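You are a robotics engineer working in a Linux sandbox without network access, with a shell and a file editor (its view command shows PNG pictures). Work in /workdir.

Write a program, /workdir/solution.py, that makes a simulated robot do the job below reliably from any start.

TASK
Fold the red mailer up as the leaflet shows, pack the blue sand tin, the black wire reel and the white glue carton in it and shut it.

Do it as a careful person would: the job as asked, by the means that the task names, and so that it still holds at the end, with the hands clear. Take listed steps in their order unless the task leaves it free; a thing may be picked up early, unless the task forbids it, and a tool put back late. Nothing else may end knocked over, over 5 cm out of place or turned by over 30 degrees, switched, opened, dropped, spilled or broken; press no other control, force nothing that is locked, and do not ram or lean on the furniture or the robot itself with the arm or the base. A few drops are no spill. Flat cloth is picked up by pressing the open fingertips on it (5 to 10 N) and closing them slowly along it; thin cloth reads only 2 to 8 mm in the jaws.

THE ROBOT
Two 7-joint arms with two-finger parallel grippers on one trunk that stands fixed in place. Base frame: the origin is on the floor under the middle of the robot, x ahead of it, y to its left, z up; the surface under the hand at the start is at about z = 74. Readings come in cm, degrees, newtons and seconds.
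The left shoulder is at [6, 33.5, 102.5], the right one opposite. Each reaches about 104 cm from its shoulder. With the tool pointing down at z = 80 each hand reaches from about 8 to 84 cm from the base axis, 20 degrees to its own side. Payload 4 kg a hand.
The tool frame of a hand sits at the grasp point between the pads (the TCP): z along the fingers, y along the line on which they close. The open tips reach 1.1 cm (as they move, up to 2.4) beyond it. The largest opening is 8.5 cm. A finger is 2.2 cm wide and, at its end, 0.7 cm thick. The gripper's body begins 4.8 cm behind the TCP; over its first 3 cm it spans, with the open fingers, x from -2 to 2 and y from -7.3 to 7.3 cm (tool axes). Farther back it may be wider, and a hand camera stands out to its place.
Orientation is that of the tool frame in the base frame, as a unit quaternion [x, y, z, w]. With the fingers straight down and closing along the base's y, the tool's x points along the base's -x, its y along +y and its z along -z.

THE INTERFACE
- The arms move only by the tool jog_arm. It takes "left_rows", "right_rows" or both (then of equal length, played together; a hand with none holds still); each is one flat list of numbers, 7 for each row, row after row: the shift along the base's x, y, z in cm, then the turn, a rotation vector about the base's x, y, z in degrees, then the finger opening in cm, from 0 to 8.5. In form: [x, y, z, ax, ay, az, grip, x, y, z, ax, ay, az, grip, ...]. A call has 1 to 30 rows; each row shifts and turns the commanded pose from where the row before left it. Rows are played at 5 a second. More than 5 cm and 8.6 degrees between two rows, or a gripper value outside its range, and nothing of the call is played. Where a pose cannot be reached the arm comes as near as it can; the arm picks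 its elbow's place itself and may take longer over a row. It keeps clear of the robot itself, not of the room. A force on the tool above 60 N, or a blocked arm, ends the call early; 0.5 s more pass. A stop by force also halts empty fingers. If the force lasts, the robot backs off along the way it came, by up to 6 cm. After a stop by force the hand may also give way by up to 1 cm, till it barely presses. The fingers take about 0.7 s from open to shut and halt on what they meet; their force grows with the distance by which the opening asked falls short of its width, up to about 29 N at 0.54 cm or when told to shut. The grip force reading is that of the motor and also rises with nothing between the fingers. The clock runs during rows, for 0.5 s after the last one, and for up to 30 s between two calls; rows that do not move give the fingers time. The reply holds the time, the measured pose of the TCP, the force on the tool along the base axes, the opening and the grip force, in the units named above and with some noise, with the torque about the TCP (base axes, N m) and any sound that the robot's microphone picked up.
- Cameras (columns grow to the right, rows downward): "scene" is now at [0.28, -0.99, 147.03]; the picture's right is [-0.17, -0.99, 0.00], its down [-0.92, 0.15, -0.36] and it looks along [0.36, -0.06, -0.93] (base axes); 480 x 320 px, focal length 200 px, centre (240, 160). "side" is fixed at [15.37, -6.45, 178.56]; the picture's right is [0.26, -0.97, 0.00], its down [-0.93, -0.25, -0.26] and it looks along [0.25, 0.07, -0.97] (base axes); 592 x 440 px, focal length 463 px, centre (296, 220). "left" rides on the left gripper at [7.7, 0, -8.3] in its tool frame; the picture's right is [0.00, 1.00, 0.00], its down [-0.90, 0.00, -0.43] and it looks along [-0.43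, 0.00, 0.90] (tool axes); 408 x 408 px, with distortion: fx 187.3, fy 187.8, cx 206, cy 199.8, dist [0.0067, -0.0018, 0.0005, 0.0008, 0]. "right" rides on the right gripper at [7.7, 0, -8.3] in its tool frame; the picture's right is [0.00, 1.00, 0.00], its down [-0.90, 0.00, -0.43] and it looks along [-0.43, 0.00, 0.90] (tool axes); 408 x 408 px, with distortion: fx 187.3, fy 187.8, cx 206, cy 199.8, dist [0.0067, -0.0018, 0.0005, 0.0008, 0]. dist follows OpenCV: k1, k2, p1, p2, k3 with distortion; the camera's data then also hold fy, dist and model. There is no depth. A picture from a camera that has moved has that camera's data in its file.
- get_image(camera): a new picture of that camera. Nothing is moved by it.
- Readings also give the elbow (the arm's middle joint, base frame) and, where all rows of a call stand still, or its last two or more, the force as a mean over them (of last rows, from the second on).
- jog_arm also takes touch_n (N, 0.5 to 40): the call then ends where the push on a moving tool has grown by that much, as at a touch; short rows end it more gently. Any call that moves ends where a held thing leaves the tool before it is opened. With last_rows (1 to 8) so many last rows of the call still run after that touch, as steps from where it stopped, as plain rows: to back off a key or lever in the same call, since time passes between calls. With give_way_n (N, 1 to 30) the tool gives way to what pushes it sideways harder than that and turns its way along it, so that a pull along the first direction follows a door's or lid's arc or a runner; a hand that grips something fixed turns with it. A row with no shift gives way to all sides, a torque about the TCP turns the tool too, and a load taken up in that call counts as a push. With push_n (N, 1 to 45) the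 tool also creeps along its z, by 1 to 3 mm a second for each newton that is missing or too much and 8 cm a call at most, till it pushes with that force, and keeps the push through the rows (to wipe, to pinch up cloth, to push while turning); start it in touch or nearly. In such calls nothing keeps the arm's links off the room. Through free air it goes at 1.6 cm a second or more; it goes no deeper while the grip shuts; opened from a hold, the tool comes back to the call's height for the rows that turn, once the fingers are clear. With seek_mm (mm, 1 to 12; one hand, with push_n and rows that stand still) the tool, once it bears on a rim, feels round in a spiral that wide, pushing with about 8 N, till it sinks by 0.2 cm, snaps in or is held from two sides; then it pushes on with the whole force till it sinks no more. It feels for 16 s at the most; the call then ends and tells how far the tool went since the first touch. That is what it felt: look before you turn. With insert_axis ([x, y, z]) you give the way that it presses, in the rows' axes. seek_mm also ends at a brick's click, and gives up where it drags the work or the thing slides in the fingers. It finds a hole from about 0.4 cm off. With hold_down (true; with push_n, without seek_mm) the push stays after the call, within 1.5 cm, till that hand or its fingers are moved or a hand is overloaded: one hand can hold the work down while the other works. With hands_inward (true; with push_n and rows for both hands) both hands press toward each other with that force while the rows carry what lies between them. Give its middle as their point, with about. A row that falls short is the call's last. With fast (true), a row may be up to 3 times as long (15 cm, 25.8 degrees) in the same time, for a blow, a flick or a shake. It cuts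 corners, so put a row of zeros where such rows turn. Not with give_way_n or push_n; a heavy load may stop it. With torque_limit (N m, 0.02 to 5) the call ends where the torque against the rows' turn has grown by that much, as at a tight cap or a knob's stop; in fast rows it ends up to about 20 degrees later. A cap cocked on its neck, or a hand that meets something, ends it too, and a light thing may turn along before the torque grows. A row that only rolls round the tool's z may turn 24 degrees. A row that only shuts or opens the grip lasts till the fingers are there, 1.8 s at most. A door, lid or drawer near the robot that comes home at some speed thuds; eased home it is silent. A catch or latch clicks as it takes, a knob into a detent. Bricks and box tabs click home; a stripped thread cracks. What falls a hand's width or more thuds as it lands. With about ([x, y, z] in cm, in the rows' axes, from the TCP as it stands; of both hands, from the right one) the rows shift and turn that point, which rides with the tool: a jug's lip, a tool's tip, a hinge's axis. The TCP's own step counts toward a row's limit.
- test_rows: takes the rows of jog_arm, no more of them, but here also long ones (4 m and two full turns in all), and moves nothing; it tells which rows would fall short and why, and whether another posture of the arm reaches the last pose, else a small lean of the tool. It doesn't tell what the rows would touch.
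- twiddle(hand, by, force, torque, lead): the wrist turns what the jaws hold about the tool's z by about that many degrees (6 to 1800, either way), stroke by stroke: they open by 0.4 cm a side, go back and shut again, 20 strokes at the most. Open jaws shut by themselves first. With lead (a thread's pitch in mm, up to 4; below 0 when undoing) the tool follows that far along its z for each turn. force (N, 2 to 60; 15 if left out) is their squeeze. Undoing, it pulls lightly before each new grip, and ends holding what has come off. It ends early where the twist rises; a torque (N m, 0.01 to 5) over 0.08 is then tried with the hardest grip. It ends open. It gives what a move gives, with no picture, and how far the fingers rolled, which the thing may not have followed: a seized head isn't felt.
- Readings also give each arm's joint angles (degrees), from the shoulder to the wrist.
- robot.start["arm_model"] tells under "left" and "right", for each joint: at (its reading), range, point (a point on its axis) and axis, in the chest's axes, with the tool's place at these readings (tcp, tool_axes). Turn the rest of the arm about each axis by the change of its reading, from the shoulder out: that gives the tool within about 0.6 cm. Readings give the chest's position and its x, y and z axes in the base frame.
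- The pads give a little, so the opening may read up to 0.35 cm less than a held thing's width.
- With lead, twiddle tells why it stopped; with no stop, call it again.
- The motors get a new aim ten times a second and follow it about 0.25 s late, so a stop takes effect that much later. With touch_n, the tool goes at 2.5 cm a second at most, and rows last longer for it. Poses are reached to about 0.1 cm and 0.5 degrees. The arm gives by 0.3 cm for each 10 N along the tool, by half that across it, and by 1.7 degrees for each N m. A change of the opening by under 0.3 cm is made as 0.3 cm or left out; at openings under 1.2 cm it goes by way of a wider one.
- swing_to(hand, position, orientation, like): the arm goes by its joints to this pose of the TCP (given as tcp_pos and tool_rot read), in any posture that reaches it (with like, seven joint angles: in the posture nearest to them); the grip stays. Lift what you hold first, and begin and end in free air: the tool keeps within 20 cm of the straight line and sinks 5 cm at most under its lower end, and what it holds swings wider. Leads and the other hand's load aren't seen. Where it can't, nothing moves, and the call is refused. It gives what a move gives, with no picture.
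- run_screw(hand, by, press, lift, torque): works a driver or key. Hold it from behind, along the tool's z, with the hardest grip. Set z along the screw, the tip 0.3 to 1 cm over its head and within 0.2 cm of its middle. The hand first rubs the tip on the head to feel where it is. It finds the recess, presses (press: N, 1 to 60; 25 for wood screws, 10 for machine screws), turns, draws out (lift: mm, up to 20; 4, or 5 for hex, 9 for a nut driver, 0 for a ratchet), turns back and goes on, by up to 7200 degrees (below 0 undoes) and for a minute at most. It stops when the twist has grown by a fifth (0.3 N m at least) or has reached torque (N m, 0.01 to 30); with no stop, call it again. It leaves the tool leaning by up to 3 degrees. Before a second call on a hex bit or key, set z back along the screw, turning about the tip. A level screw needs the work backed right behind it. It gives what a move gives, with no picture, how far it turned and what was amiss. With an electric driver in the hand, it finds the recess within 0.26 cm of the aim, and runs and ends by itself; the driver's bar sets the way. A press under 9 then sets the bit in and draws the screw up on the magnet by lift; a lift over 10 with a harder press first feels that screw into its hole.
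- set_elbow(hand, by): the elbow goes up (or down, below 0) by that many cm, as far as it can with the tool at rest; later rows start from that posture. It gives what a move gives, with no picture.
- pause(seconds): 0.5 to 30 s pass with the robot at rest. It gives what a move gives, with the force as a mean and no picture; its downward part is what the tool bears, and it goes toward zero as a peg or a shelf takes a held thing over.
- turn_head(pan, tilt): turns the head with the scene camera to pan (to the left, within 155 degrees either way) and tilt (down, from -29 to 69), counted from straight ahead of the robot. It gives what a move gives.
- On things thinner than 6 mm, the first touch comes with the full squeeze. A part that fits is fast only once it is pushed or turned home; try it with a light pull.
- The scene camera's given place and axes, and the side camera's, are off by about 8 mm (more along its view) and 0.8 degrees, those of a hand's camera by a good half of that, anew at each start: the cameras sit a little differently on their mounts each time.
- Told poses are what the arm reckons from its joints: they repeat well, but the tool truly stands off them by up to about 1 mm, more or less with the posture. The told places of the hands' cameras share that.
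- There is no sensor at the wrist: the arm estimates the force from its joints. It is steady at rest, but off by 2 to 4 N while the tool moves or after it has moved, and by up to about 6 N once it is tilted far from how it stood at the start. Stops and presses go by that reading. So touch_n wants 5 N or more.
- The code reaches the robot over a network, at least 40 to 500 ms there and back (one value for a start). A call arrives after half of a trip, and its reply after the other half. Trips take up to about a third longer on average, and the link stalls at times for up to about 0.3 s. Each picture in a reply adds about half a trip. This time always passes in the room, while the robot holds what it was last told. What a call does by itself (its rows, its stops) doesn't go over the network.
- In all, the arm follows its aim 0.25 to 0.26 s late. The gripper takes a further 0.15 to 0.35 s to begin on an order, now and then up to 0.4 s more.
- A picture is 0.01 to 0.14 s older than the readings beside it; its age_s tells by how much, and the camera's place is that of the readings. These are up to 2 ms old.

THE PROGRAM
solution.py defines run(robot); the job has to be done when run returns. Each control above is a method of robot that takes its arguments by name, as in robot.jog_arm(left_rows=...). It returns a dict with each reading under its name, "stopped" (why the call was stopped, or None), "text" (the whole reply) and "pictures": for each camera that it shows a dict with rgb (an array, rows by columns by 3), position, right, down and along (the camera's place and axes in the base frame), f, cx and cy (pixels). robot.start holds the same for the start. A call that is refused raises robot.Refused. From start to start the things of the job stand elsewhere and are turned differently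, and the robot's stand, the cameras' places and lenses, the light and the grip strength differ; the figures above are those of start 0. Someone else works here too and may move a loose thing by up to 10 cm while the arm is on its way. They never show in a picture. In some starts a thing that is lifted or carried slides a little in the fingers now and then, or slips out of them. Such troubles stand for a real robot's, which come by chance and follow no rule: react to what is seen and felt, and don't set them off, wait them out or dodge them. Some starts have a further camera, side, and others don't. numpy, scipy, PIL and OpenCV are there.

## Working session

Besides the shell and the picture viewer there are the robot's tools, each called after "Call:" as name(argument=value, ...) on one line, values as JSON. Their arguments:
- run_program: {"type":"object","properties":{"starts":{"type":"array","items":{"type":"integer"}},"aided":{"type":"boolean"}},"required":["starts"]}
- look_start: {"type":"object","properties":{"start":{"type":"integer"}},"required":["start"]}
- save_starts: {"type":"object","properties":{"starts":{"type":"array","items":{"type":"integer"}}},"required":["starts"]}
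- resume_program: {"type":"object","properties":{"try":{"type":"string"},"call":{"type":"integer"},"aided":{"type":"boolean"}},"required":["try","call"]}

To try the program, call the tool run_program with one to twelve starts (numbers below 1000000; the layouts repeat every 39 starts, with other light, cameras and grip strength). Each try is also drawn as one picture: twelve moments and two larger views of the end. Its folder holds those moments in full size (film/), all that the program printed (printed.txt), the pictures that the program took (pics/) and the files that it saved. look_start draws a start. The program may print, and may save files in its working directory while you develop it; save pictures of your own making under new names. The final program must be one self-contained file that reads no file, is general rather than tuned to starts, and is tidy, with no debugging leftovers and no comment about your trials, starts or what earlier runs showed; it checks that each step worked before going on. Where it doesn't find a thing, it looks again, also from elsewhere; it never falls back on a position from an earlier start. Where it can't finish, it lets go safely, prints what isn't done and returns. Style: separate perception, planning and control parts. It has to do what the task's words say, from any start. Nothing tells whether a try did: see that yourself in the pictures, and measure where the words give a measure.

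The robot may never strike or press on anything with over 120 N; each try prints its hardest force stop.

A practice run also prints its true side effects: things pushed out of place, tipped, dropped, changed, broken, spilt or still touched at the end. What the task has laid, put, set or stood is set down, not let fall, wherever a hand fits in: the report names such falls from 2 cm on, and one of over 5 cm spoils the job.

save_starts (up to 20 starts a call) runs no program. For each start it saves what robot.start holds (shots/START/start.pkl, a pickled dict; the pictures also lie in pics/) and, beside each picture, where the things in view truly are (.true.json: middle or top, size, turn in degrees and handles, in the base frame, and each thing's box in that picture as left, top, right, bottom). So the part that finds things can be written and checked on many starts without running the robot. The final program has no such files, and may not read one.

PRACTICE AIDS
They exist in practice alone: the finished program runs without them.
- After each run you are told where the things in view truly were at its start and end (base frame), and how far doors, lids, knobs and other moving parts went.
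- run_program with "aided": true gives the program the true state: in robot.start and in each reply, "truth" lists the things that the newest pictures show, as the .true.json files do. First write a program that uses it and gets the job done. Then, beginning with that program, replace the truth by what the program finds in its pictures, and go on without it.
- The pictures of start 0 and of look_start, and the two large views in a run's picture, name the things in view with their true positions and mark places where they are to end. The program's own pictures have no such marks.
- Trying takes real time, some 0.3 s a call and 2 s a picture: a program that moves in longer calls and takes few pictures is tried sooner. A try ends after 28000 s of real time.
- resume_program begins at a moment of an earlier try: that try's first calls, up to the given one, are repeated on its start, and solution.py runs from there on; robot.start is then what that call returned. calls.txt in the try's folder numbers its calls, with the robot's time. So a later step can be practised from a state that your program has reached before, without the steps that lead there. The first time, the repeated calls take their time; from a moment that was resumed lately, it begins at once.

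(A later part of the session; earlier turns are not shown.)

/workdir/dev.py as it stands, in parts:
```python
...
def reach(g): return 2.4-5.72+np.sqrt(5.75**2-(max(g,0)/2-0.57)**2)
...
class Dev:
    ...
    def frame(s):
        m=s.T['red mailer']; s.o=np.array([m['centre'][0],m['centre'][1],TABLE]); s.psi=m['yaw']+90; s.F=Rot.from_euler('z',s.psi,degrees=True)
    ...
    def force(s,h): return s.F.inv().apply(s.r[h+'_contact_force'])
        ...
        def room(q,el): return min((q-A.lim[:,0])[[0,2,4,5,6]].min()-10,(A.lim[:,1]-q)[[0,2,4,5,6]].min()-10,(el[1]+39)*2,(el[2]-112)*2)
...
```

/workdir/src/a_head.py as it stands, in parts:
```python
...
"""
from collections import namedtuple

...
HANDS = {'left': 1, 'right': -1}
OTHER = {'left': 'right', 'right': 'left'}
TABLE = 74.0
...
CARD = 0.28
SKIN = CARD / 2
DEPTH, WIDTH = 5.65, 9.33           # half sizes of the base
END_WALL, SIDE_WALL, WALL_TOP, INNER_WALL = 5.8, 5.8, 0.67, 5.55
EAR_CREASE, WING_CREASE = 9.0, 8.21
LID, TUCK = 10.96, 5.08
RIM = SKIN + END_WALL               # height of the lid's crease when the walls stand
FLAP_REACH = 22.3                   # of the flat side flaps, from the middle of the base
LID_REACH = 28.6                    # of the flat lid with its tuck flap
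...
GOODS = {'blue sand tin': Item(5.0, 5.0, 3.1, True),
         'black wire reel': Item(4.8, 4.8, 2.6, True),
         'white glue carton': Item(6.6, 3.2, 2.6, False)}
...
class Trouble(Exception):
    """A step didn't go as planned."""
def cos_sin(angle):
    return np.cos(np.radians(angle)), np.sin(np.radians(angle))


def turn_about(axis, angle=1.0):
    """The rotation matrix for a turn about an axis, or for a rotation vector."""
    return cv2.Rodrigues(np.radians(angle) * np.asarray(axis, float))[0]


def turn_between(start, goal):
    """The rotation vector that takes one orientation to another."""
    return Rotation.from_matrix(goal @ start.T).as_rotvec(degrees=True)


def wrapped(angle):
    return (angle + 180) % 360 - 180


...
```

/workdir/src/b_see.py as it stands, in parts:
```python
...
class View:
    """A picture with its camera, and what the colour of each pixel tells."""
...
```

View /workdir/runs/023_start38/film.png

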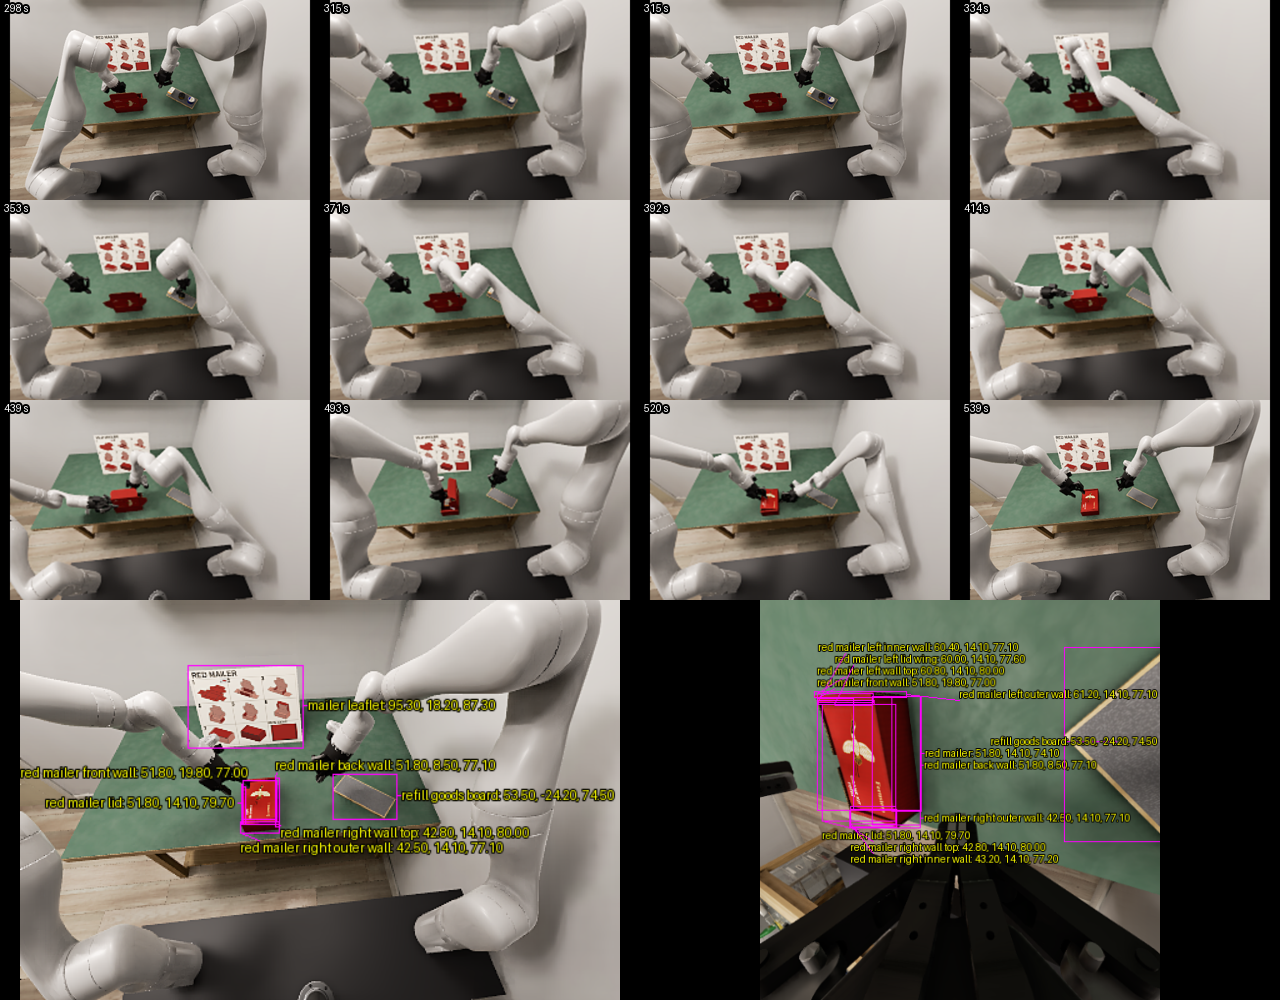

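```bash
cd /workdir && cat > src/c_plan.py <<'EOF'

# ======================================================================================
# Planning
# ======================================================================================

FINGER_SIDE, FINGER_BACK = 1.1, 0.6     # from the middle of the shut tips to their faces
WRIST = 31.0                            # behind the TCP
SHOULDERS = {hand: np.array([6.0, 33.5 * sign, 102.5]) for hand, sign in HANDS.items()}
EASY_REACH = 28.0, 70.0                 # from shoulder to wrist
LOW_GRIP, HIGH_GRIP = 2.3, 3.5          # on the front wall of the empty and of the packed mailer

Pose = namedtuple('Pose', 'hand place axes grip')
Berth = namedtuple('Berth', 'x y tilt lean')
BERTHS = {'blue sand tin': Berth(2.3, -3.9, 8, 12),
          'black wire reel': Berth(2.3, 2.7, -2, 12),
          'white glue carton': Berth(-2.7, 0.0, 0, -5)}


class Move:
    """Paths that the hands follow together, waypoint by waypoint, in rows of at most step cm and turn degrees.

    It ends with a wait of so many seconds. With touch, it ends where a hand meets that force.
    With laden, losing what the fingers hold is a trouble.
    """

    def __init__(self, *paths, step=4.0, turn=8.0, wait=0.0, touch=None, laden=False):
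        self.paths = [[path] if isinstance(path, Pose) else path for path in paths]
        self.step, self.turn, self.wait, self.touch, self.laden = step, turn, wait, touch, laden


def tool_axes(turn, lean):
    """Fingers down, the camera turned away from +x, and the wrist leant toward +x and +y."""
    return turn_about(X, -lean[1]) @ turn_about(Y, lean[0]) @ turn_about(Z, turn) @ turn_about(X, 180)


def tip_reach(grip):
    """How far the fingertips stand beyond the TCP at this opening."""
    return np.sqrt(5.75 ** 2 - (grip / 2 - 0.57) ** 2) - 3.32


def leading_corner(axes, way):
    """From the middle of the shut tips to their corner that leads when they move this way."""
    return axes[:, :2] @ (np.clip(6 * (way @ axes[:, :2]), -1, 1) * (FINGER_SIDE, FINGER_BACK))


class Frame:
    """Makes a hand's poses from places of its fingertips in the mailer's frame.

    Unless told otherwise, the frame is mirrored so that +y is the side of the mailer next to that hand.
    """

    def __init__(self, mailer, hand, mirror=None):
        self.hand = hand
        self.mirror = mirror or HANDS[hand] * (1 if abs(wrapped(mailer['heading'])) < 90 else -1)
        self.side = 'left' if self.mirror > 0 else 'right'
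        self.origin = np.array([mailer['x'], mailer['y'], TABLE])
        self.axes = turn_about(Z, mailer['heading'])

    def __call__(self, tip, turn=0, lean=(0, 0), grip=0.0, lead=None, pitch=0):
        """With lead, tip is the place of the corner that leads that way; pitch turns the tool about y."""
        axes = turn_about(Y, pitch) @ tool_axes(turn, lean)
        tip = np.asarray(tip, float) - (0 if lead is None else leading_corner(axes, lead))
        flip = np.diag([1, self.mirror, 1])
        axes = self.axes @ flip @ axes @ flip
        return Pose(self.hand, self.origin + self.axes @ flip @ tip - tip_reach(grip) * axes[:, 2], axes, grip)


def reach_margin(poses):
    """By how much the worst of these poses lies within easy reach."""
    spans = [np.linalg.norm(pose.place - WRIST * pose.axes[:, 2] - SHOULDERS[pose.hand]) for pose in poses]
    return min(min(spans) - EASY_REACH[0], EASY_REACH[1] - max(spans))


def easier(plan):
    """Of the plans for the two hands, the one that the arms reach better."""
    return max((list(plan(hand)) for hand in HANDS),
               key=lambda moves: reach_margin(pose for move in moves for path in move.paths for pose in path))


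def lookout(spot, hand, turn=0, outward=35, distance=30.0):
    """A pose from which the hand's camera sees a spot, leant back if the arm is too short otherwise."""
    at = Frame({**spot, 'heading': 0}, hand)
    poses = [at(4 * Z - distance * tool_axes(turn, (back, outward))[:, 2], turn, (back, outward))
             for back in range(0, -36, -5)]
    return max(poses, key=lambda pose: min(reach_margin([pose]), 0))


def work_place(room, heading):
    """Where on the table the arms reach the mailer well, and its flaps have room."""
    behind = LID_REACH + 2 if heading == 0 else WIDTH
    ahead = WIDTH + 1 if heading == 270 else DEPTH + 1
    return {'x': max(min(49.0, room.far - behind), room.near + ahead),
            'y': max(room.right + FLAP_REACH + 2.5, 12.0), 'heading': heading}


def packing_place(mailer, room):
    """The work place, moved toward the goods as far as the right arm needs it."""
    places = [{'x': mailer['x'], 'y': y, 'heading': 180}
              for y in np.linspace(mailer['y'], min(room.right + 18, mailer['y']), 6)]
    return max(places, key=lambda place: min(reach_margin(berth_pose(place, name, 7, 0) for name in GOODS), 0))


# ---------------------------------------------------------------- front and back wall

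def on_base(at, x, z):
    """The pose that holds the base down, in line with the push on the front wall. Depth gives force."""
    return at((x, 2.5, z), lean=(10, 40), lead=-Z)


def lift_front_wall(mailer, hand, squeeze):
    """Holds the base down, and lifts the front wall by friction on its edge until the crease gives."""
    at, aid = Frame(mailer, hand), Frame(mailer, OTHER[hand])

    def on_edge(angle, depth, lean, height=SKIN):
        (c, s), (u, v) = cos_sin(angle), cos_sin(lean)
        x = -DEPTH - (END_WALL - depth) * c - FINGER_SIDE * u + height * v
        z = SKIN + (END_WALL - depth * (angle > 20)) * s - FINGER_SIDE * v - height * u
        return at((x, -2.5, z), lean=(-lean, 0))

    yield Move([at((-13.6, -2.5, z)) for z in (10, 0.8)], [on_base(aid, 2, z) for z in (10, 0.8)])
    yield Move(at((-13.6, -2.5, -0.1)), on_base(aid, 1.4, -1.8), step=0.6)
    yield Move([on_edge(0, 0, 0, 0.18), on_edge(0, squeeze, 1.5 * squeeze)],
               [on_base(aid, 1.4, -1.8), on_base(aid, 1.4 - 0.3 * squeeze, -1.8)], step=0.4)
    yield Move([on_edge(angle, depth, lean) for angle, depth, lean in (
        (2, squeeze, 7), (4, squeeze, 12), (6, squeeze, 16), (9, squeeze, 18), (13, squeeze, 18), (18, squeeze, 18),
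        (25, 1.5, 14), (32, 1.2, 10), (40, 1.0, 5), (50, 0.9, 0), (58, 0.8, 0))], wait=1)
    yield Move([at((-13, -2.5, 4.7)), at((-13, -2.5, 5)), at((-12, 5, 14))],
               [on_base(aid, 1.4, z) for z in (-1.8, 0.8, 10)])


def fold_front_wall(mailer, hand):
    """Presses the front wall so far over the base that it springs back to upright."""
    at, aid = Frame(mailer, hand), Frame(mailer, OTHER[hand])

    def on_edge(angle, depth=0.8, drop=1.3):
        c, s = cos_sin(angle)
        return at((-DEPTH - (END_WALL - depth) * c - FINGER_SIDE, 5, END_WALL * s - drop))

    def on_face(angle, depth=0.2):
        c, s = cos_sin(angle)
        push = np.array([s, 0, c])
        return at((-DEPTH - 4.7 * c, 5, SKIN + 4.7 * s) + (depth - SKIN) * push, lead=push)

    yield Move([at((-13.6, 5, z)) for z in (10, 0.8)], [on_base(aid, 2, z) for z in (10, 0.8)])
    yield Move(at((-13.4, 5, 0.2)), on_base(aid, 1.4, -1.8), step=0.6)
    yield Move([on_edge(12, 0.7, 1.05), *map(on_edge, range(22, 93, 10)), *map(on_face, range(100, 165, 10)),
                on_face(165, 1.2)], wait=6)
    yield Move([*map(on_face, range(160, 89, -10)), at((-9.5, 5, 4.7)), at((-9.5, 7, 13))])
    yield Move([on_base(aid, 1.4, 0.8), on_base(aid, 2, 12)])


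def crease_back_wall(mailer, hand):
    """Holds the back wall down, and swings the base up by the front wall until the crease gives."""
    at, aid = Frame(mailer, hand), Frame(mailer, OTHER[hand])

    def on_back_wall(y, z):
        return aid((9.8, y, z), lean=(0, 35), lead=-Z)

    def swung(angle):
        (c, s), (u, v) = cos_sin(angle), cos_sin(angle / 4)
        return at((DEPTH - 2 * DEPTH * c + 2.06 * v, 3, SKIN + 2 * DEPTH * s + 2.06 * u), -90, (angle / 4, 0))

    yield Move(at((-DEPTH, 3, 12), -90, grip=5), on_back_wall(12, 14))
    yield Move(at((-DEPTH, 3, 3.5), -90, grip=5), touch=15)
    yield Move(swung(0), on_back_wall(9, 6), wait=0.8)
    yield Move([on_back_wall(5, z) for z in (4, 0.8, -0.9)])
    yield Move([swung(angle) for angle in range(10, 71, 10)], wait=3, laden=True)
    yield Move([on_back_wall(5, 1), on_back_wall(18, 8), on_back_wall(22, 16)], laden=True)
    yield Move([swung(angle) for angle in range(60, -1, -10)], laden=True)
    yield Move(at((-DEPTH, 3, 3.5), -90, grip=4), wait=0.4)
    yield Move(at((-DEPTH, 5, 13), -90, grip=4))


def fold_back_wall(mailer, hand):
    """Sweeps the lid up from below a wing, slides down to the back wall and presses that over the base."""
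    at, aid = Frame(mailer, hand), Frame(mailer, OTHER[hand])

    def behind(angle, radius=12.4, y=10.8, lean=55, turn=-80, depth=0.0):
        c, s = cos_sin(angle)
        push = np.array([-s, 0, c])
        return at((DEPTH + radius * c, y, SKIN + radius * s) + (depth - SKIN) * push, turn,
                  (-8 * (lean > 25), lean), lead=push)

    def beside_wall(z):
        return aid((-2, 7.5, z), 90, (-5, 33), lead=-Z)

    def on_flap(z):
        return aid((-1, 14.3, z), lean=(0, 35), lead=-Z)

    yield Move([at((0, 22, 16), -90, (-8, 30)), at((17, 20, 8), -90, (-8, 55)), at((17.5, 17, 1.8), -90, (-8, 55))],
               [aid((-2, 16, 16), 90, (0, 30)), *map(beside_wall, (10, 0.8, -1.3))])
    yield Move([at((17.5, 10.8, 1.8), -90, (-8, 55)), *map(behind, range(20, 109, 8))], wait=3)
    yield Move([behind(angle) for angle in range(100, 49, -10)])
    yield Move([beside_wall(3), aid((-1, 14.3, 6), 90, (0, 25)), *map(on_flap, (6, 0.8, -1.4))])
    way = [*(behind(angle, turn=np.interp(angle, (70, 120), (-80, 0))) for angle in range(60, 126, 10)),
           behind(128, 9, 8, 42, 0), behind(132, 6.5, 6, 30, 0),
           *(behind(angle, 4.7, 4.5, 15, 0) for angle in (135, 145, 155))]
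    yield Move(way, step=2.5)
    yield Move(behind(165, 4.7, 4.5, 15, 0, 1.2), step=0.6, wait=6)
    yield Move([*way[:0:-1], at((11, 20, 14), -60, (-8, 45))], step=2.5)
    yield Move(at((2, 24, 20), -40, (0, 30)), aid((-2, 22, 16), lean=(0, 30)))


def carry(mailer, goal, room, hand, height):
    """Takes the mailer by its front wall to a goal; it turns where its flaps are clear of other things."""
    mirror = HANDS[hand] if abs(wrapped(mailer['heading'])) < 135 or goal['heading'] == 0 else -HANDS[hand]
    y = -3.0 * (goal['heading'] == 180 and height == LOW_GRIP)
    keys = list(PLACE)
    start = np.array([mailer[key] for key in keys])
    end = np.array([goal[key] for key in keys], float)
    end[2] = start[2] + wrapped(end[2] - start[2] - 45) + 45
    pivot = max(start[0], min(end[0], room.far - FLAP_REACH - 2)), max(start[1], end[1])
    stations = [start, np.array([start[0], pivot[1], start[2]]), np.array([*pivot, start[2]]),
                np.array([*pivot, end[2]]), end] if abs(end[2] - start[2]) > 8 else [start, end]

    def held(place, z=0.0, grip=0.0, x=-DEPTH):
        return Frame(dict(zip(keys, place)), hand, mirror)((x, y, height + z), -90 * mirror * HANDS[hand], grip=grip)

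    sign = HANDS[OTHER[hand]]
    aside = {'x': end[0], 'y': sign * max(sign * start[1], sign * end[1] + 7)}
    yield Move([held(start, 23, 4.5, -9), held(start, 11, 4.5, -7), held(start, 5, 4.5)], lookout(aside, OTHER[hand]))
    yield Move(held(start, 1.2, 4.5), touch=15)
    yield Move(held(start, -0.1), wait=0.8)
    yield Move([held(place) for a, b in zip(stations, stations[1:])
                for place in np.linspace(a, b, 2 + int(abs(b[2] - a[2]) / 5))[1:]], step=2, turn=5, laden=True)
    yield Move(held(end, 1.0, 3.5), wait=0.6)
    yield Move([held(end, 8, 3.5), held(end, 23, 3.5, -9)])


# ---------------------------------------------------------------- ears and side walls

def on_front_wall(at, height, lift=0.0, grip=0.0, roll=0):
    """The pose that holds the front wall while the other hand works; open, it comes and goes along itself."""
    return at((-DEPTH - max(lift - 11, 0) * 0.3, 2 + 0.3 * lift * (grip > 0), height + lift), 90, (0, 18 + roll), grip)


def take_hold(mailer, hand, height):
    at = Frame(mailer, hand)
    yield Move([on_front_wall(at, height, lift, 4.5) for lift in (22, 11, 5)])
    yield Move(on_front_wall(at, height, 1.2, 4.5), touch=15)
    yield Move(on_front_wall(at, height), wait=0.8)


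def let_go(mailer, hand, height):
    at = Frame(mailer, hand)
    yield Move(on_front_wall(at, height, 1.2, 3.5), wait=0.4)
    yield Move([on_front_wall(at, height, lift, 3.5) for lift in (11, 22)])


def fold_ears(mailer, hand):
    """Sweeps both ears of one side so far in that they spring back to the side wall's line."""
    at = Frame(mailer, hand)
    for end, lean in ((1, (-20, 28)), (-1, (0, 28))):
        def on_ear(angle):
            c, s = cos_sin(angle)
            push = np.array([-end * c, -s, 0])
            touch = (end * (DEPTH - 4.3 * s), EAR_CREASE + 4.3 * c, 1.5) - SKIN * push
            return at(touch - leading_corner(tool_axes(90, lean), push) * (1, 1, 0), 90, lean)

        yield Move([at(tip, 90, lean) for tip in ((0, 20, 11), (end * 11.5, 18, 8), (end * 11.5, 13.4, 1.5))], step=3)
        yield Move([on_ear(angle) for angle in np.linspace(0, 154, 16)], step=1.5, wait=5)
        yield Move([*map(on_ear, range(140, 59, -10)), at((0, 16, 4), 90, lean), at((0, 19, 10), 90, lean)], step=2)
    yield Move(at((-2, 22, 17), 150, (0, 25)))


def roll_side_wall(mailer, hand, held):
    """Scoops a side flap up, rolls it over the ears and pinches it shut; held is the other hand's frame."""
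    at = Frame(mailer, hand)

    def middle(y, z, lean=0.0, grip=0.0, x=-0.5):
        return at((x, y, z), 180, (0, lean), grip)

    def corner(y, z, lean, x):
        u, v = cos_sin(lean)
        return middle(y + FINGER_BACK * u, z - FINGER_BACK * v, lean, 0, x)

    def under_flap(angle):
        c, s = cos_sin(angle)
        radius = np.interp(angle, (65, 87), (10.9, 7.9))
        return corner(WIDTH + radius * c + SKIN * s, SKIN + radius * s - SKIN * c, 45,
                      np.interp(angle, (40, 80), (-3.5, -1.5)))

    def past_wall_top(angle, radius=1.4, lean=45):
        c, s = cos_sin(91 + angle)
        radius += WALL_TOP
        return corner(WIDTH - 0.1 + radius * c + SKIN * s, RIM + radius * s - SKIN * c, lean, -1.5)

    def astride(angle, grip=None, radius=3.4):
        """The inner finger bears on the inner wall, which points this way; the outer one backs the outer wall."""
        c, s = cos_sin(angle)
        lean = min(20, (270 - angle) * 0.35)
        across = np.array(cos_sin(-lean))
        touch = (WIDTH, RIM) + WALL_TOP * np.array(cos_sin(min(angle, 182))) + radius * np.array([c, s])
        touch += SKIN * np.array([s, -c]) + FINGER_BACK * across * (angle < 180 - lean)
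        grip = (WIDTH + 0.17 - touch[0]) / across[0] if grip is None else grip
        return middle(*(touch + grip / 2 * across), lean, grip)

    def pinch(y, z, lean=0):
        return middle(y, z, lean, 1.0)._replace(grip=0.0)

    yield Move(middle(24, 12, 30, 0, -3.5))
    yield Move(corner(22.5, 2.2, 45, -3.5), on_front_wall(held, LOW_GRIP, 2.5, roll=4), step=2)
    yield Move(corner(20.3, 2.2, 45, -3.5), step=1.5)
    yield Move(on_front_wall(held, LOW_GRIP), step=0.7)
    yield Move([under_flap(angle) for angle in (17, 25, 33, 41, 49, 57, 65, 72, 78, 83, 87, 90)], step=1.5)
    yield Move([past_wall_top(angle) for angle in range(10, 61, 10)], step=0.3, wait=0.6)
    yield Move([past_wall_top(60, 2.3, 35), astride(148, 0)], step=0.5)
    yield Move([astride(148, 0.6 * i) for i in range(1, 8)], wait=0.4)
    yield Move([*(astride(angle, 4.3) for angle in (160, 170, 180)), *map(astride, (190, 200, 210))], step=0.35, turn=3)
    yield Move([astride(angle, radius=np.interp(angle, (210, 250), (3.4, 4.9))) for angle in range(215, 251, 5)],
               step=0.25, turn=3)
    yield Move(middle(8.6, 1.15, 0, 1.8)._replace(grip=0.0), step=0.3, wait=0.8)
    yield Move([pinch(8.8, 1.3, 4), pinch(9, 1.3), pinch(9, 1.15)], step=0.3, turn=2, wait=0.4)
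    yield Move(middle(9, 1.4, 0, 3.2), wait=0.6)
    yield Move(middle(9, 8, 0, 3.2))
    yield from seat_side_wall(mailer, hand, 0.0)


def seat_side_wall(mailer, hand, x):
    """Presses on the top of a rolled side wall, so that its tabs click into their slots."""
    at = Frame(mailer, hand)
    yield Move([at((x, 8.55, z), 180) for z in (10, 7)], step=2.5)
    yield Move(at((x, 8.55, 5.1), 180), step=0.3, wait=0.6)
    yield Move([at((x, 8.55, 10), 180), at((-2, 20, 18), 170, (0, 20))])


# ---------------------------------------------------------------- the goods

def item_pose(name, bottom, axes, grip):
    """The pose that holds an item with these axes at this place, leant as its berth needs it."""
    lean = BERTHS[name].lean
    tool = axes @ tool_axes(0, (lean, 0))
    tip = bottom + axes @ (-0.75 * np.tan(np.radians(lean)), 0, 1.1)
    return Pose('right', tip - tip_reach(GOODS[name].length) * tool[:, 2], tool, grip)


def berth_pose(mailer, name, lift, grip, x=None, y=None):
    """The pose that holds an item over its berth, or over another place in the mailer's frame."""
    berth, at = BERTHS[name], Frame(mailer, 'right')
    lift += CARD + GOODS[name].length / 2 * abs(cos_sin(berth.tilt)[1])
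    bottom = at.origin + at.axes @ (berth.x if x is None else x, berth.y if y is None else y, lift)
    return item_pose(name, bottom, at.axes @ turn_about(X, -berth.tilt) @ turn_about(Z, 180), grip)


def grasp_pose(name, found, turn, lift):
    return item_pose(name, found.place + lift * Z, turn_about(Z, turn), min(GOODS[name].length + 1.8, 8.5))


def grasp_turn(name, found, neighbours):
    """The hand's turn for taking an item: within reach, clear of its neighbours, and not far from straight."""
    def merit(turn):
        pose = grasp_pose(name, found, turn, 4)
        tips = [found.place + sign * (pose.grip / 2 + 0.4) * pose.axes[:, 1] for sign in (-1, 1)]
        gaps = [np.linalg.norm((tip - place)[:2]) for tip in tips for place in neighbours]
        return min([5.0] + gaps) + min(reach_margin([pose]), 0) - abs(turn - 20) / 150

    turns = range(-90, 171, 10) if GOODS[name].round else [found.heading + offset for offset in (-90, 90)]
    return max((wrapped(turn - 60) + 60 for turn in turns), key=merit)


def pick_up(name, found, turn):
    shut = GOODS[name].length - 0.5
    yield Move(grasp_pose(name, found, turn, 3.5))
    yield Move(grasp_pose(name, found, turn, 0), step=1.0, touch=12)
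    yield Move(grasp_pose(name, found, turn, 0)._replace(grip=shut), wait=0.8)
    yield Move(grasp_pose(name, found, turn, TABLE + 7.2 - found.place[2])._replace(grip=shut), step=2, laden=True)


def bring_over(mailer, name):
    """Carries an item in over the side wall, well away from the lid, and lowers it nearly to its berth."""
    shut = GOODS[name].length - 0.5
    yield Move([berth_pose(mailer, name, 7, shut, -2.7, 21), berth_pose(mailer, name, 7, shut, -2.7),
                berth_pose(mailer, name, 7, shut)], step=3, laden=True)
    yield Move(berth_pose(mailer, name, 0.4, shut), step=1.0, touch=12, laden=True)


def set_down(mailer, name):
    shut, free = GOODS[name].length - 0.5, GOODS[name].length + 0.6
    yield Move(berth_pose(mailer, name, 0, shut), step=0.4)
    yield Move(berth_pose(mailer, name, 0, free), wait=0.6)
    yield Move([berth_pose(mailer, name, 8, free), berth_pose(mailer, name, 12, free, -4),
                berth_pose(mailer, name, 22, free, -4, 16)], step=3)


# ---------------------------------------------------------------- the lid

def fold_tuck_flap(mailer, hand):
    """Grips the tuck flap from the side and bends it; the spring that is left will hold the lid shut."""
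    at = Frame(mailer, hand)

    def on_flap(angle, y=6.0, grip=0.0):
        c, s = cos_sin(angle)
        return at((DEPTH - 3.2 * s, y, RIM + LID + 3.2 * c), 90, (0, 82), grip, pitch=-angle)

    yield Move([at((3, 22, 22), 120, (0, 45), 5), on_flap(0, 14, 5)])
    yield Move(on_flap(0, 6, 5), step=2)
    yield Move(on_flap(0), wait=0.8)
    yield Move([on_flap(angle) for angle in np.linspace(8, 112, 14)], turn=6)
    yield Move([on_flap(angle) for angle in np.linspace(104, 60, 7)])
    yield Move(on_flap(60, grip=2.5), wait=0.6)
    yield Move([on_flap(60, 16, 2.5), at((6, 21, 20), 100, (0, 55))])


def fold_wing(mailer, hand):
    """Sweeps a wing in and pinches it against the lid, so that it springs back to square."""
    at = Frame(mailer, hand)
    u, v = cos_sin(70)

    def on_wing(angle, out=0.0):
        c, s = cos_sin(angle)
        x = DEPTH - 3.6 * s + SKIN * c + FINGER_BACK * np.clip((100 - angle) / 20, 0, 1)
        grip = min(4.3, DEPTH + 0.2 - x) if angle > 100 else 4.3
        y = WING_CREASE + 3.6 * c + SKIN * s + out
        return at((x + grip / 2, y + FINGER_SIDE * u, 10.3 - FINGER_SIDE * v), 90, (0, 70), grip)

    yield Move([at((7, 22, 17), 120, (0, 50)), on_wing(-25, 8), on_wing(-25)], step=3)
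    yield Move([on_wing(angle) for angle in range(-10, 101, 10)], step=0.7)
    yield Move([on_wing(angle) for angle in np.linspace(107, 158, 8)], step=0.3, wait=4)
    yield Move([*map(on_wing, (148, 138, 128, 118, 108, 100, 80)), on_wing(70, 4)], step=0.7)
    yield Move([on_wing(70, 9), at((0, 23, 18), 140, (0, 40))])


def shut_lid(mailer):
    """One finger on the lid and one on the tuck flap steer both in, while the other hand backs the mailer."""
    at, aid = Frame(mailer, 'left', 1), Frame(mailer, 'right', 1)

    def astride(gape, bend, on_lid, on_flap, slack=0.0, lift=0.0, spread=0.0):
        """The lid gapes and its flap is bent by these angles; the fingers touch them so far from their crease."""
        lid, flap = (np.array([-c, s]) for c, s in (cos_sin(gape), cos_sin(gape - bend)))
        crease = (DEPTH, RIM) + LID * lid
        upper = crease - on_lid * lid + SKIN * np.array([lid[1], -lid[0]])
        lower = crease + on_flap * flap + SKIN * np.array([flap[1], -flap[0]])
        across = (upper - lower) / np.linalg.norm(upper - lower)
        upper, lower = upper + slack * across, lower - spread * across
        x, z = (upper + lower) / 2
        lean = -np.degrees(np.arctan2(across[1], across[0]))
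        return at((x, 0, z + lift), 90, (lean, 0), np.linalg.norm(upper - lower))

    def backing(x, z, lean=55):
        return aid((x, 0, z), 90, (lean, 0), lead=-X)

    stages = np.array([(90, 55, 0.3, 3.9, 1.0, 1.5), (87, 65, 0.8, 3.9, 1.0, 0), (85, 85, 1.5, 3.9, 1.0, 0),
                       (85, 104, 2.5, 3.9, 0.3, 0), (70, 108, 2.8, 3.8, 0, 0), (50, 116, 3.2, 3.6, 0, 0),
                       (33, 124, 3.6, 3.2, 0, 0), (22, 120, 3.6, 2.7, 0, 0), (14, 110, 3.3, 1.9, 0, 0)])
    yield Move([backing(20, 16, 30), backing(12, 5), backing(DEPTH + SKIN, 3)], step=3)
    yield Move([astride(*stages[0, :5], 9), astride(*stages[0])], step=3)
    yield Move([astride(*stage) for a, b in zip(stages, stages[1:]) for stage in np.linspace(a, b, 7)[1:]],
               step=0.8, turn=4, wait=0.4)
    yield Move([astride(*stages[-1], 0.4 * i) for i in range(1, 9)], wait=0.4)
    yield Move([astride(gape, 96 + gape, 3.3, 1.2 + 0.05 * gape, spread=3.2) for gape in (11, 8, 5, 2, 0, -2, -4)],
               step=0.5, wait=4)
    yield Move([astride(-4, 92, 3.3, 1.0, lift=lift, spread=3.2) for lift in (1, 8)],
               [backing(8, 3.5), backing(20, 16, 30)], step=2)

EOF
cat > src/d_control.py <<'EOF'

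# ======================================================================================
# Control
# ======================================================================================

ROWS_PER_CALL, ROWS_PER_SECOND = 30, 5
ELBOW_UP = np.array([40.0, 25, 0, 90, 0, 65, 0])        # joint angles from which postures are sought
ELBOW_LIMITS = np.array([-39.0, 112.0])                 # the lowest y and z that an elbow should take


class ArmModel:
    """The kinematics of one arm, from the joint axes that the robot tells."""

    def __init__(self, start, hand):
        model, chest = start['arm_model'][hand], np.array(start['chest axes'], float)
        self.zero, self.ranges = np.array(model['at'], float), np.array(model['range'], float)
        self.points = model['point'] @ chest + start['chest position']
        self.joint_axes = model['axis'] @ chest
        self.joint_axes /= np.linalg.norm(self.joint_axes, axis=1, keepdims=True)
        self.tcp = model['tcp'] @ chest + start['chest position']
        self.tool = Rotation.from_matrix((model['tool_axes'] @ chest).T).as_matrix()

    def forward(self, joints):
        """The tool's place and axes at these joint angles, and each joint's place and axis."""
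        turn, shift, points, axes = np.eye(3), np.zeros(3), [], []
        for point, axis, angle in zip(self.points, self.joint_axes, joints - self.zero):
            points.append(turn @ point + shift)
            axes.append(turn @ axis)
            turn = turn @ turn_about(axis, angle)
            shift = points[-1] - turn @ point
        return turn @ self.tcp + shift, turn @ self.tool, np.array(points), np.array(axes)

    def solve(self, joints, pose, steps, elbow_pull=np.zeros(3)):
        """The joint angles that reach a pose with the least motion, the elbow drawn along elbow_pull."""
        for _ in range(steps):
            place, tool, points, axes = self.forward(joints)
            miss = np.concatenate([(pose.place - place) / 30, np.radians(turn_between(tool, pose.axes))])
            slopes = np.vstack([np.cross(axes, place - points).T / 30, axes.T])
            inverse = slopes.T @ np.linalg.inv(slopes @ slopes.T + 1e-4 * np.eye(6))
            pull = np.cross(axes, points[3] - points) @ elbow_pull * (np.arange(7) < 3)
            change = inverse @ miss + 0.01 * (pull - inverse @ slopes @ pull)
            joints = joints + np.degrees(change) * 0.3 / max(np.abs(change).max(), 0.3)
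        return joints

    def ease(self, joints):
        """How far a posture is from being cramped: a joint near its end, or the elbow low or far out."""
        to_ends = np.minimum(joints - self.ranges[:, 0], self.ranges[:, 1] - joints)[[0, 2, 4, 5, 6]]
        return min(to_ends.min() - 10, 2 * (self.forward(joints)[2][3, 1:] - ELBOW_LIMITS).min())

    def easy_rows(self, joints, poses):
        """How many of these poses the arm follows before its posture gets cramped."""
        before = self.ease(joints)
        for count, pose in enumerate(poses):
            joints = self.solve(joints, pose, 3)
            now = self.ease(joints)
            if now < min(0, before - 0.3):
                return count
            before = now
        return len(poses)


def pose_between(start, goal, share):
    axes = turn_about(turn_between(start.axes, goal.axes), share) @ start.axes
    return goal._replace(place=start.place + share * (goal.place - start.place), axes=axes)


def row_between(start, goal):
    return np.concatenate([goal.place - start.place, turn_between(start.axes, goal.axes), [goal.grip]])


def fill_in(start, waypoints, move):
    """The poses of both hands, row by row, through the waypoints."""
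    track = []
    for goal in waypoints:
        rows = np.array([row_between(start[hand], goal[hand]) for hand in HANDS])
        length = max(np.linalg.norm(rows[:, :3], axis=1).max() / move.step,
                     np.linalg.norm(rows[:, 3:6], axis=1).max() / move.turn)
        count = max(int(np.ceil(length - 0.03)), 1)
        track += [{hand: pose_between(start[hand], goal[hand], (i + 1) / count) for hand in HANDS} for i in range(count)]
        start = goal
    return track


class Arms:
    """Plays moves on the robot, and keeps track of what the hands were last told."""

    def __init__(self, robot):
        self.robot, self.readings, self.clicks = robot, robot.start, 0
        self.models = {hand: ArmModel(robot.start, hand) for hand in HANDS}
        self.aims = {hand: self.pose(hand) for hand in HANDS}

    def call(self, control, **arguments):
        try:
            reply = getattr(self.robot, control)(**arguments)
        except self.robot.Refused as refusal:
            raise Trouble(f'the robot refused: {refusal}') from refusal
        self.readings = {**self.readings, **reply}
        self.clicks += sum(line.count('click') for line in reply['text'].splitlines() if line.startswith('heard'))
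        return reply

    def view(self, camera):
        return View(camera, self.call('get_image', camera=camera)['pictures'][camera])

    def opening(self, hand):
        return float(np.clip(self.readings[f'{hand}_gripper_width'], 0, 8.5))

    def joints(self, hand):
        return np.array(self.readings[f'{hand}_joint angles'], float)

    def pose(self, hand):
        axes = Rotation.from_quat(self.readings[f'{hand}_tool_rot']).as_matrix()
        grip = self.opening(hand)
        return Pose(hand, np.array(self.readings[f'{hand}_tcp_pos'], float), axes, grip * (grip > 1.2))

    def swing(self, pose):
        """Goes through free air to a pose, in a posture with the elbow up and the wrist far from its ends."""
        joints = self.models[pose.hand].solve(ELBOW_UP, pose, 200, Z + 0.3 * HANDS[pose.hand] * Y)
        reply = self.call('swing_to', hand=pose.hand, position=pose.place.tolist(),
                          orientation=Rotation.from_matrix(pose.axes).as_quat().tolist(), like=wrapped(joints).tolist())
        self.aims[pose.hand] = self.pose(pose.hand)
        if reply['stopped']:
            raise Trouble(reply['stopped'])

    def play(self, moves):
        for move in moves:
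            waypoints = [{**self.aims, **{path[0].hand: path[min(i, len(path) - 1)] for path in move.paths}}
                         for i in range(max(map(len, move.paths)))]
            waypoints += waypoints[-1:] * round(move.wait * ROWS_PER_SECOND)
            while waypoints:
                track = fill_in(self.aims, waypoints, move)
                waypoints = track[self.jog(self.uncramped(track[:ROWS_PER_CALL]), move):]

    def uncramped(self, track):
        """The first part of a track that the arms follow at ease; an elbow is raised if that part is too short."""
        def easy_rows():
            return min((self.models[hand].easy_rows(self.joints(hand), [row[hand] for row in track]), hand)
                       for hand in HANDS)

        count, hand = easy_rows()
        if count < min(3, len(track)):
            self.call('set_elbow', hand=hand, by=20.0)
            count = max(easy_rows()[0], 4)
        return track if count >= len(track) else track[:count - 1]

    def jog(self, track, move):
        """Plays a track in one call, and tells how many of its rows are done."""
        rows = {hand: np.array([row_between(a[hand], b[hand]) for a, b in zip([self.aims] + track, track)])
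                for hand in HANDS}
        busy = {path[0].hand for path in move.paths} | {hand for hand in HANDS if np.abs(rows[hand][:, :6]).max() > 1e-3}
        arguments = {f'{hand}_rows': rows[hand].round(5).ravel().tolist() for hand in busy}
        reply = self.call('jog_arm', **arguments, **({'touch_n': move.touch} if move.touch else {}))
        stop = reply['stopped'] or ('a hand fell short' if 'out of reach' in reply['text'] else None)
        if not stop:
            self.aims = track[-1]
            return len(track)
        row = re.search(r'row (\d+)', stop)
        done = int(row[1]) if row else len(track)
        self.aims = {hand: self.pose(hand)._replace(grip=track[done - 1][hand].grip) for hand in HANDS}
        if move.laden or 'held thing left' not in stop:
            raise Trouble(stop)
        return done

    def back_off(self):
        """Opens the fingers a little, and draws both hands back along themselves and then up."""
        paths = []
        for hand in HANDS:
            pose = self.pose(hand)
            low = pose.place[2] < TABLE + 24
            pose = pose._replace(grip=min(self.opening(hand) + 1.3, 8.5))
            back = pose.place - 7 * low * pose.axes[:, 2]
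            paths.append([pose] * 4 + [pose._replace(place=back),
                                       pose._replace(place=np.append(back[:2], max(back[2], TABLE + 27)))])
        self.play([Move(*paths, step=2)])

EOF
sed -i 's/^from collections import namedtuple/import re\nfrom collections import namedtuple/' src/a_head.py; head -16 src/a_head.py
```

```text
"""Folds the red mailer up, packs the tin, the reel and the carton in it, and shuts it.

The parts: the things (shapes and frames), perception (pictures to places and fold angles),
planning (places to paths), control (paths to rows), and the job (steps, checks and repeats).
Lengths are in cm, angles in degrees, forces in N.
"""
import re
from collections import namedtuple

import cv2
import numpy as np
from scipy.spatial.transform import Rotation

# ======================================================================================
# The things
# ======================================================================================
```

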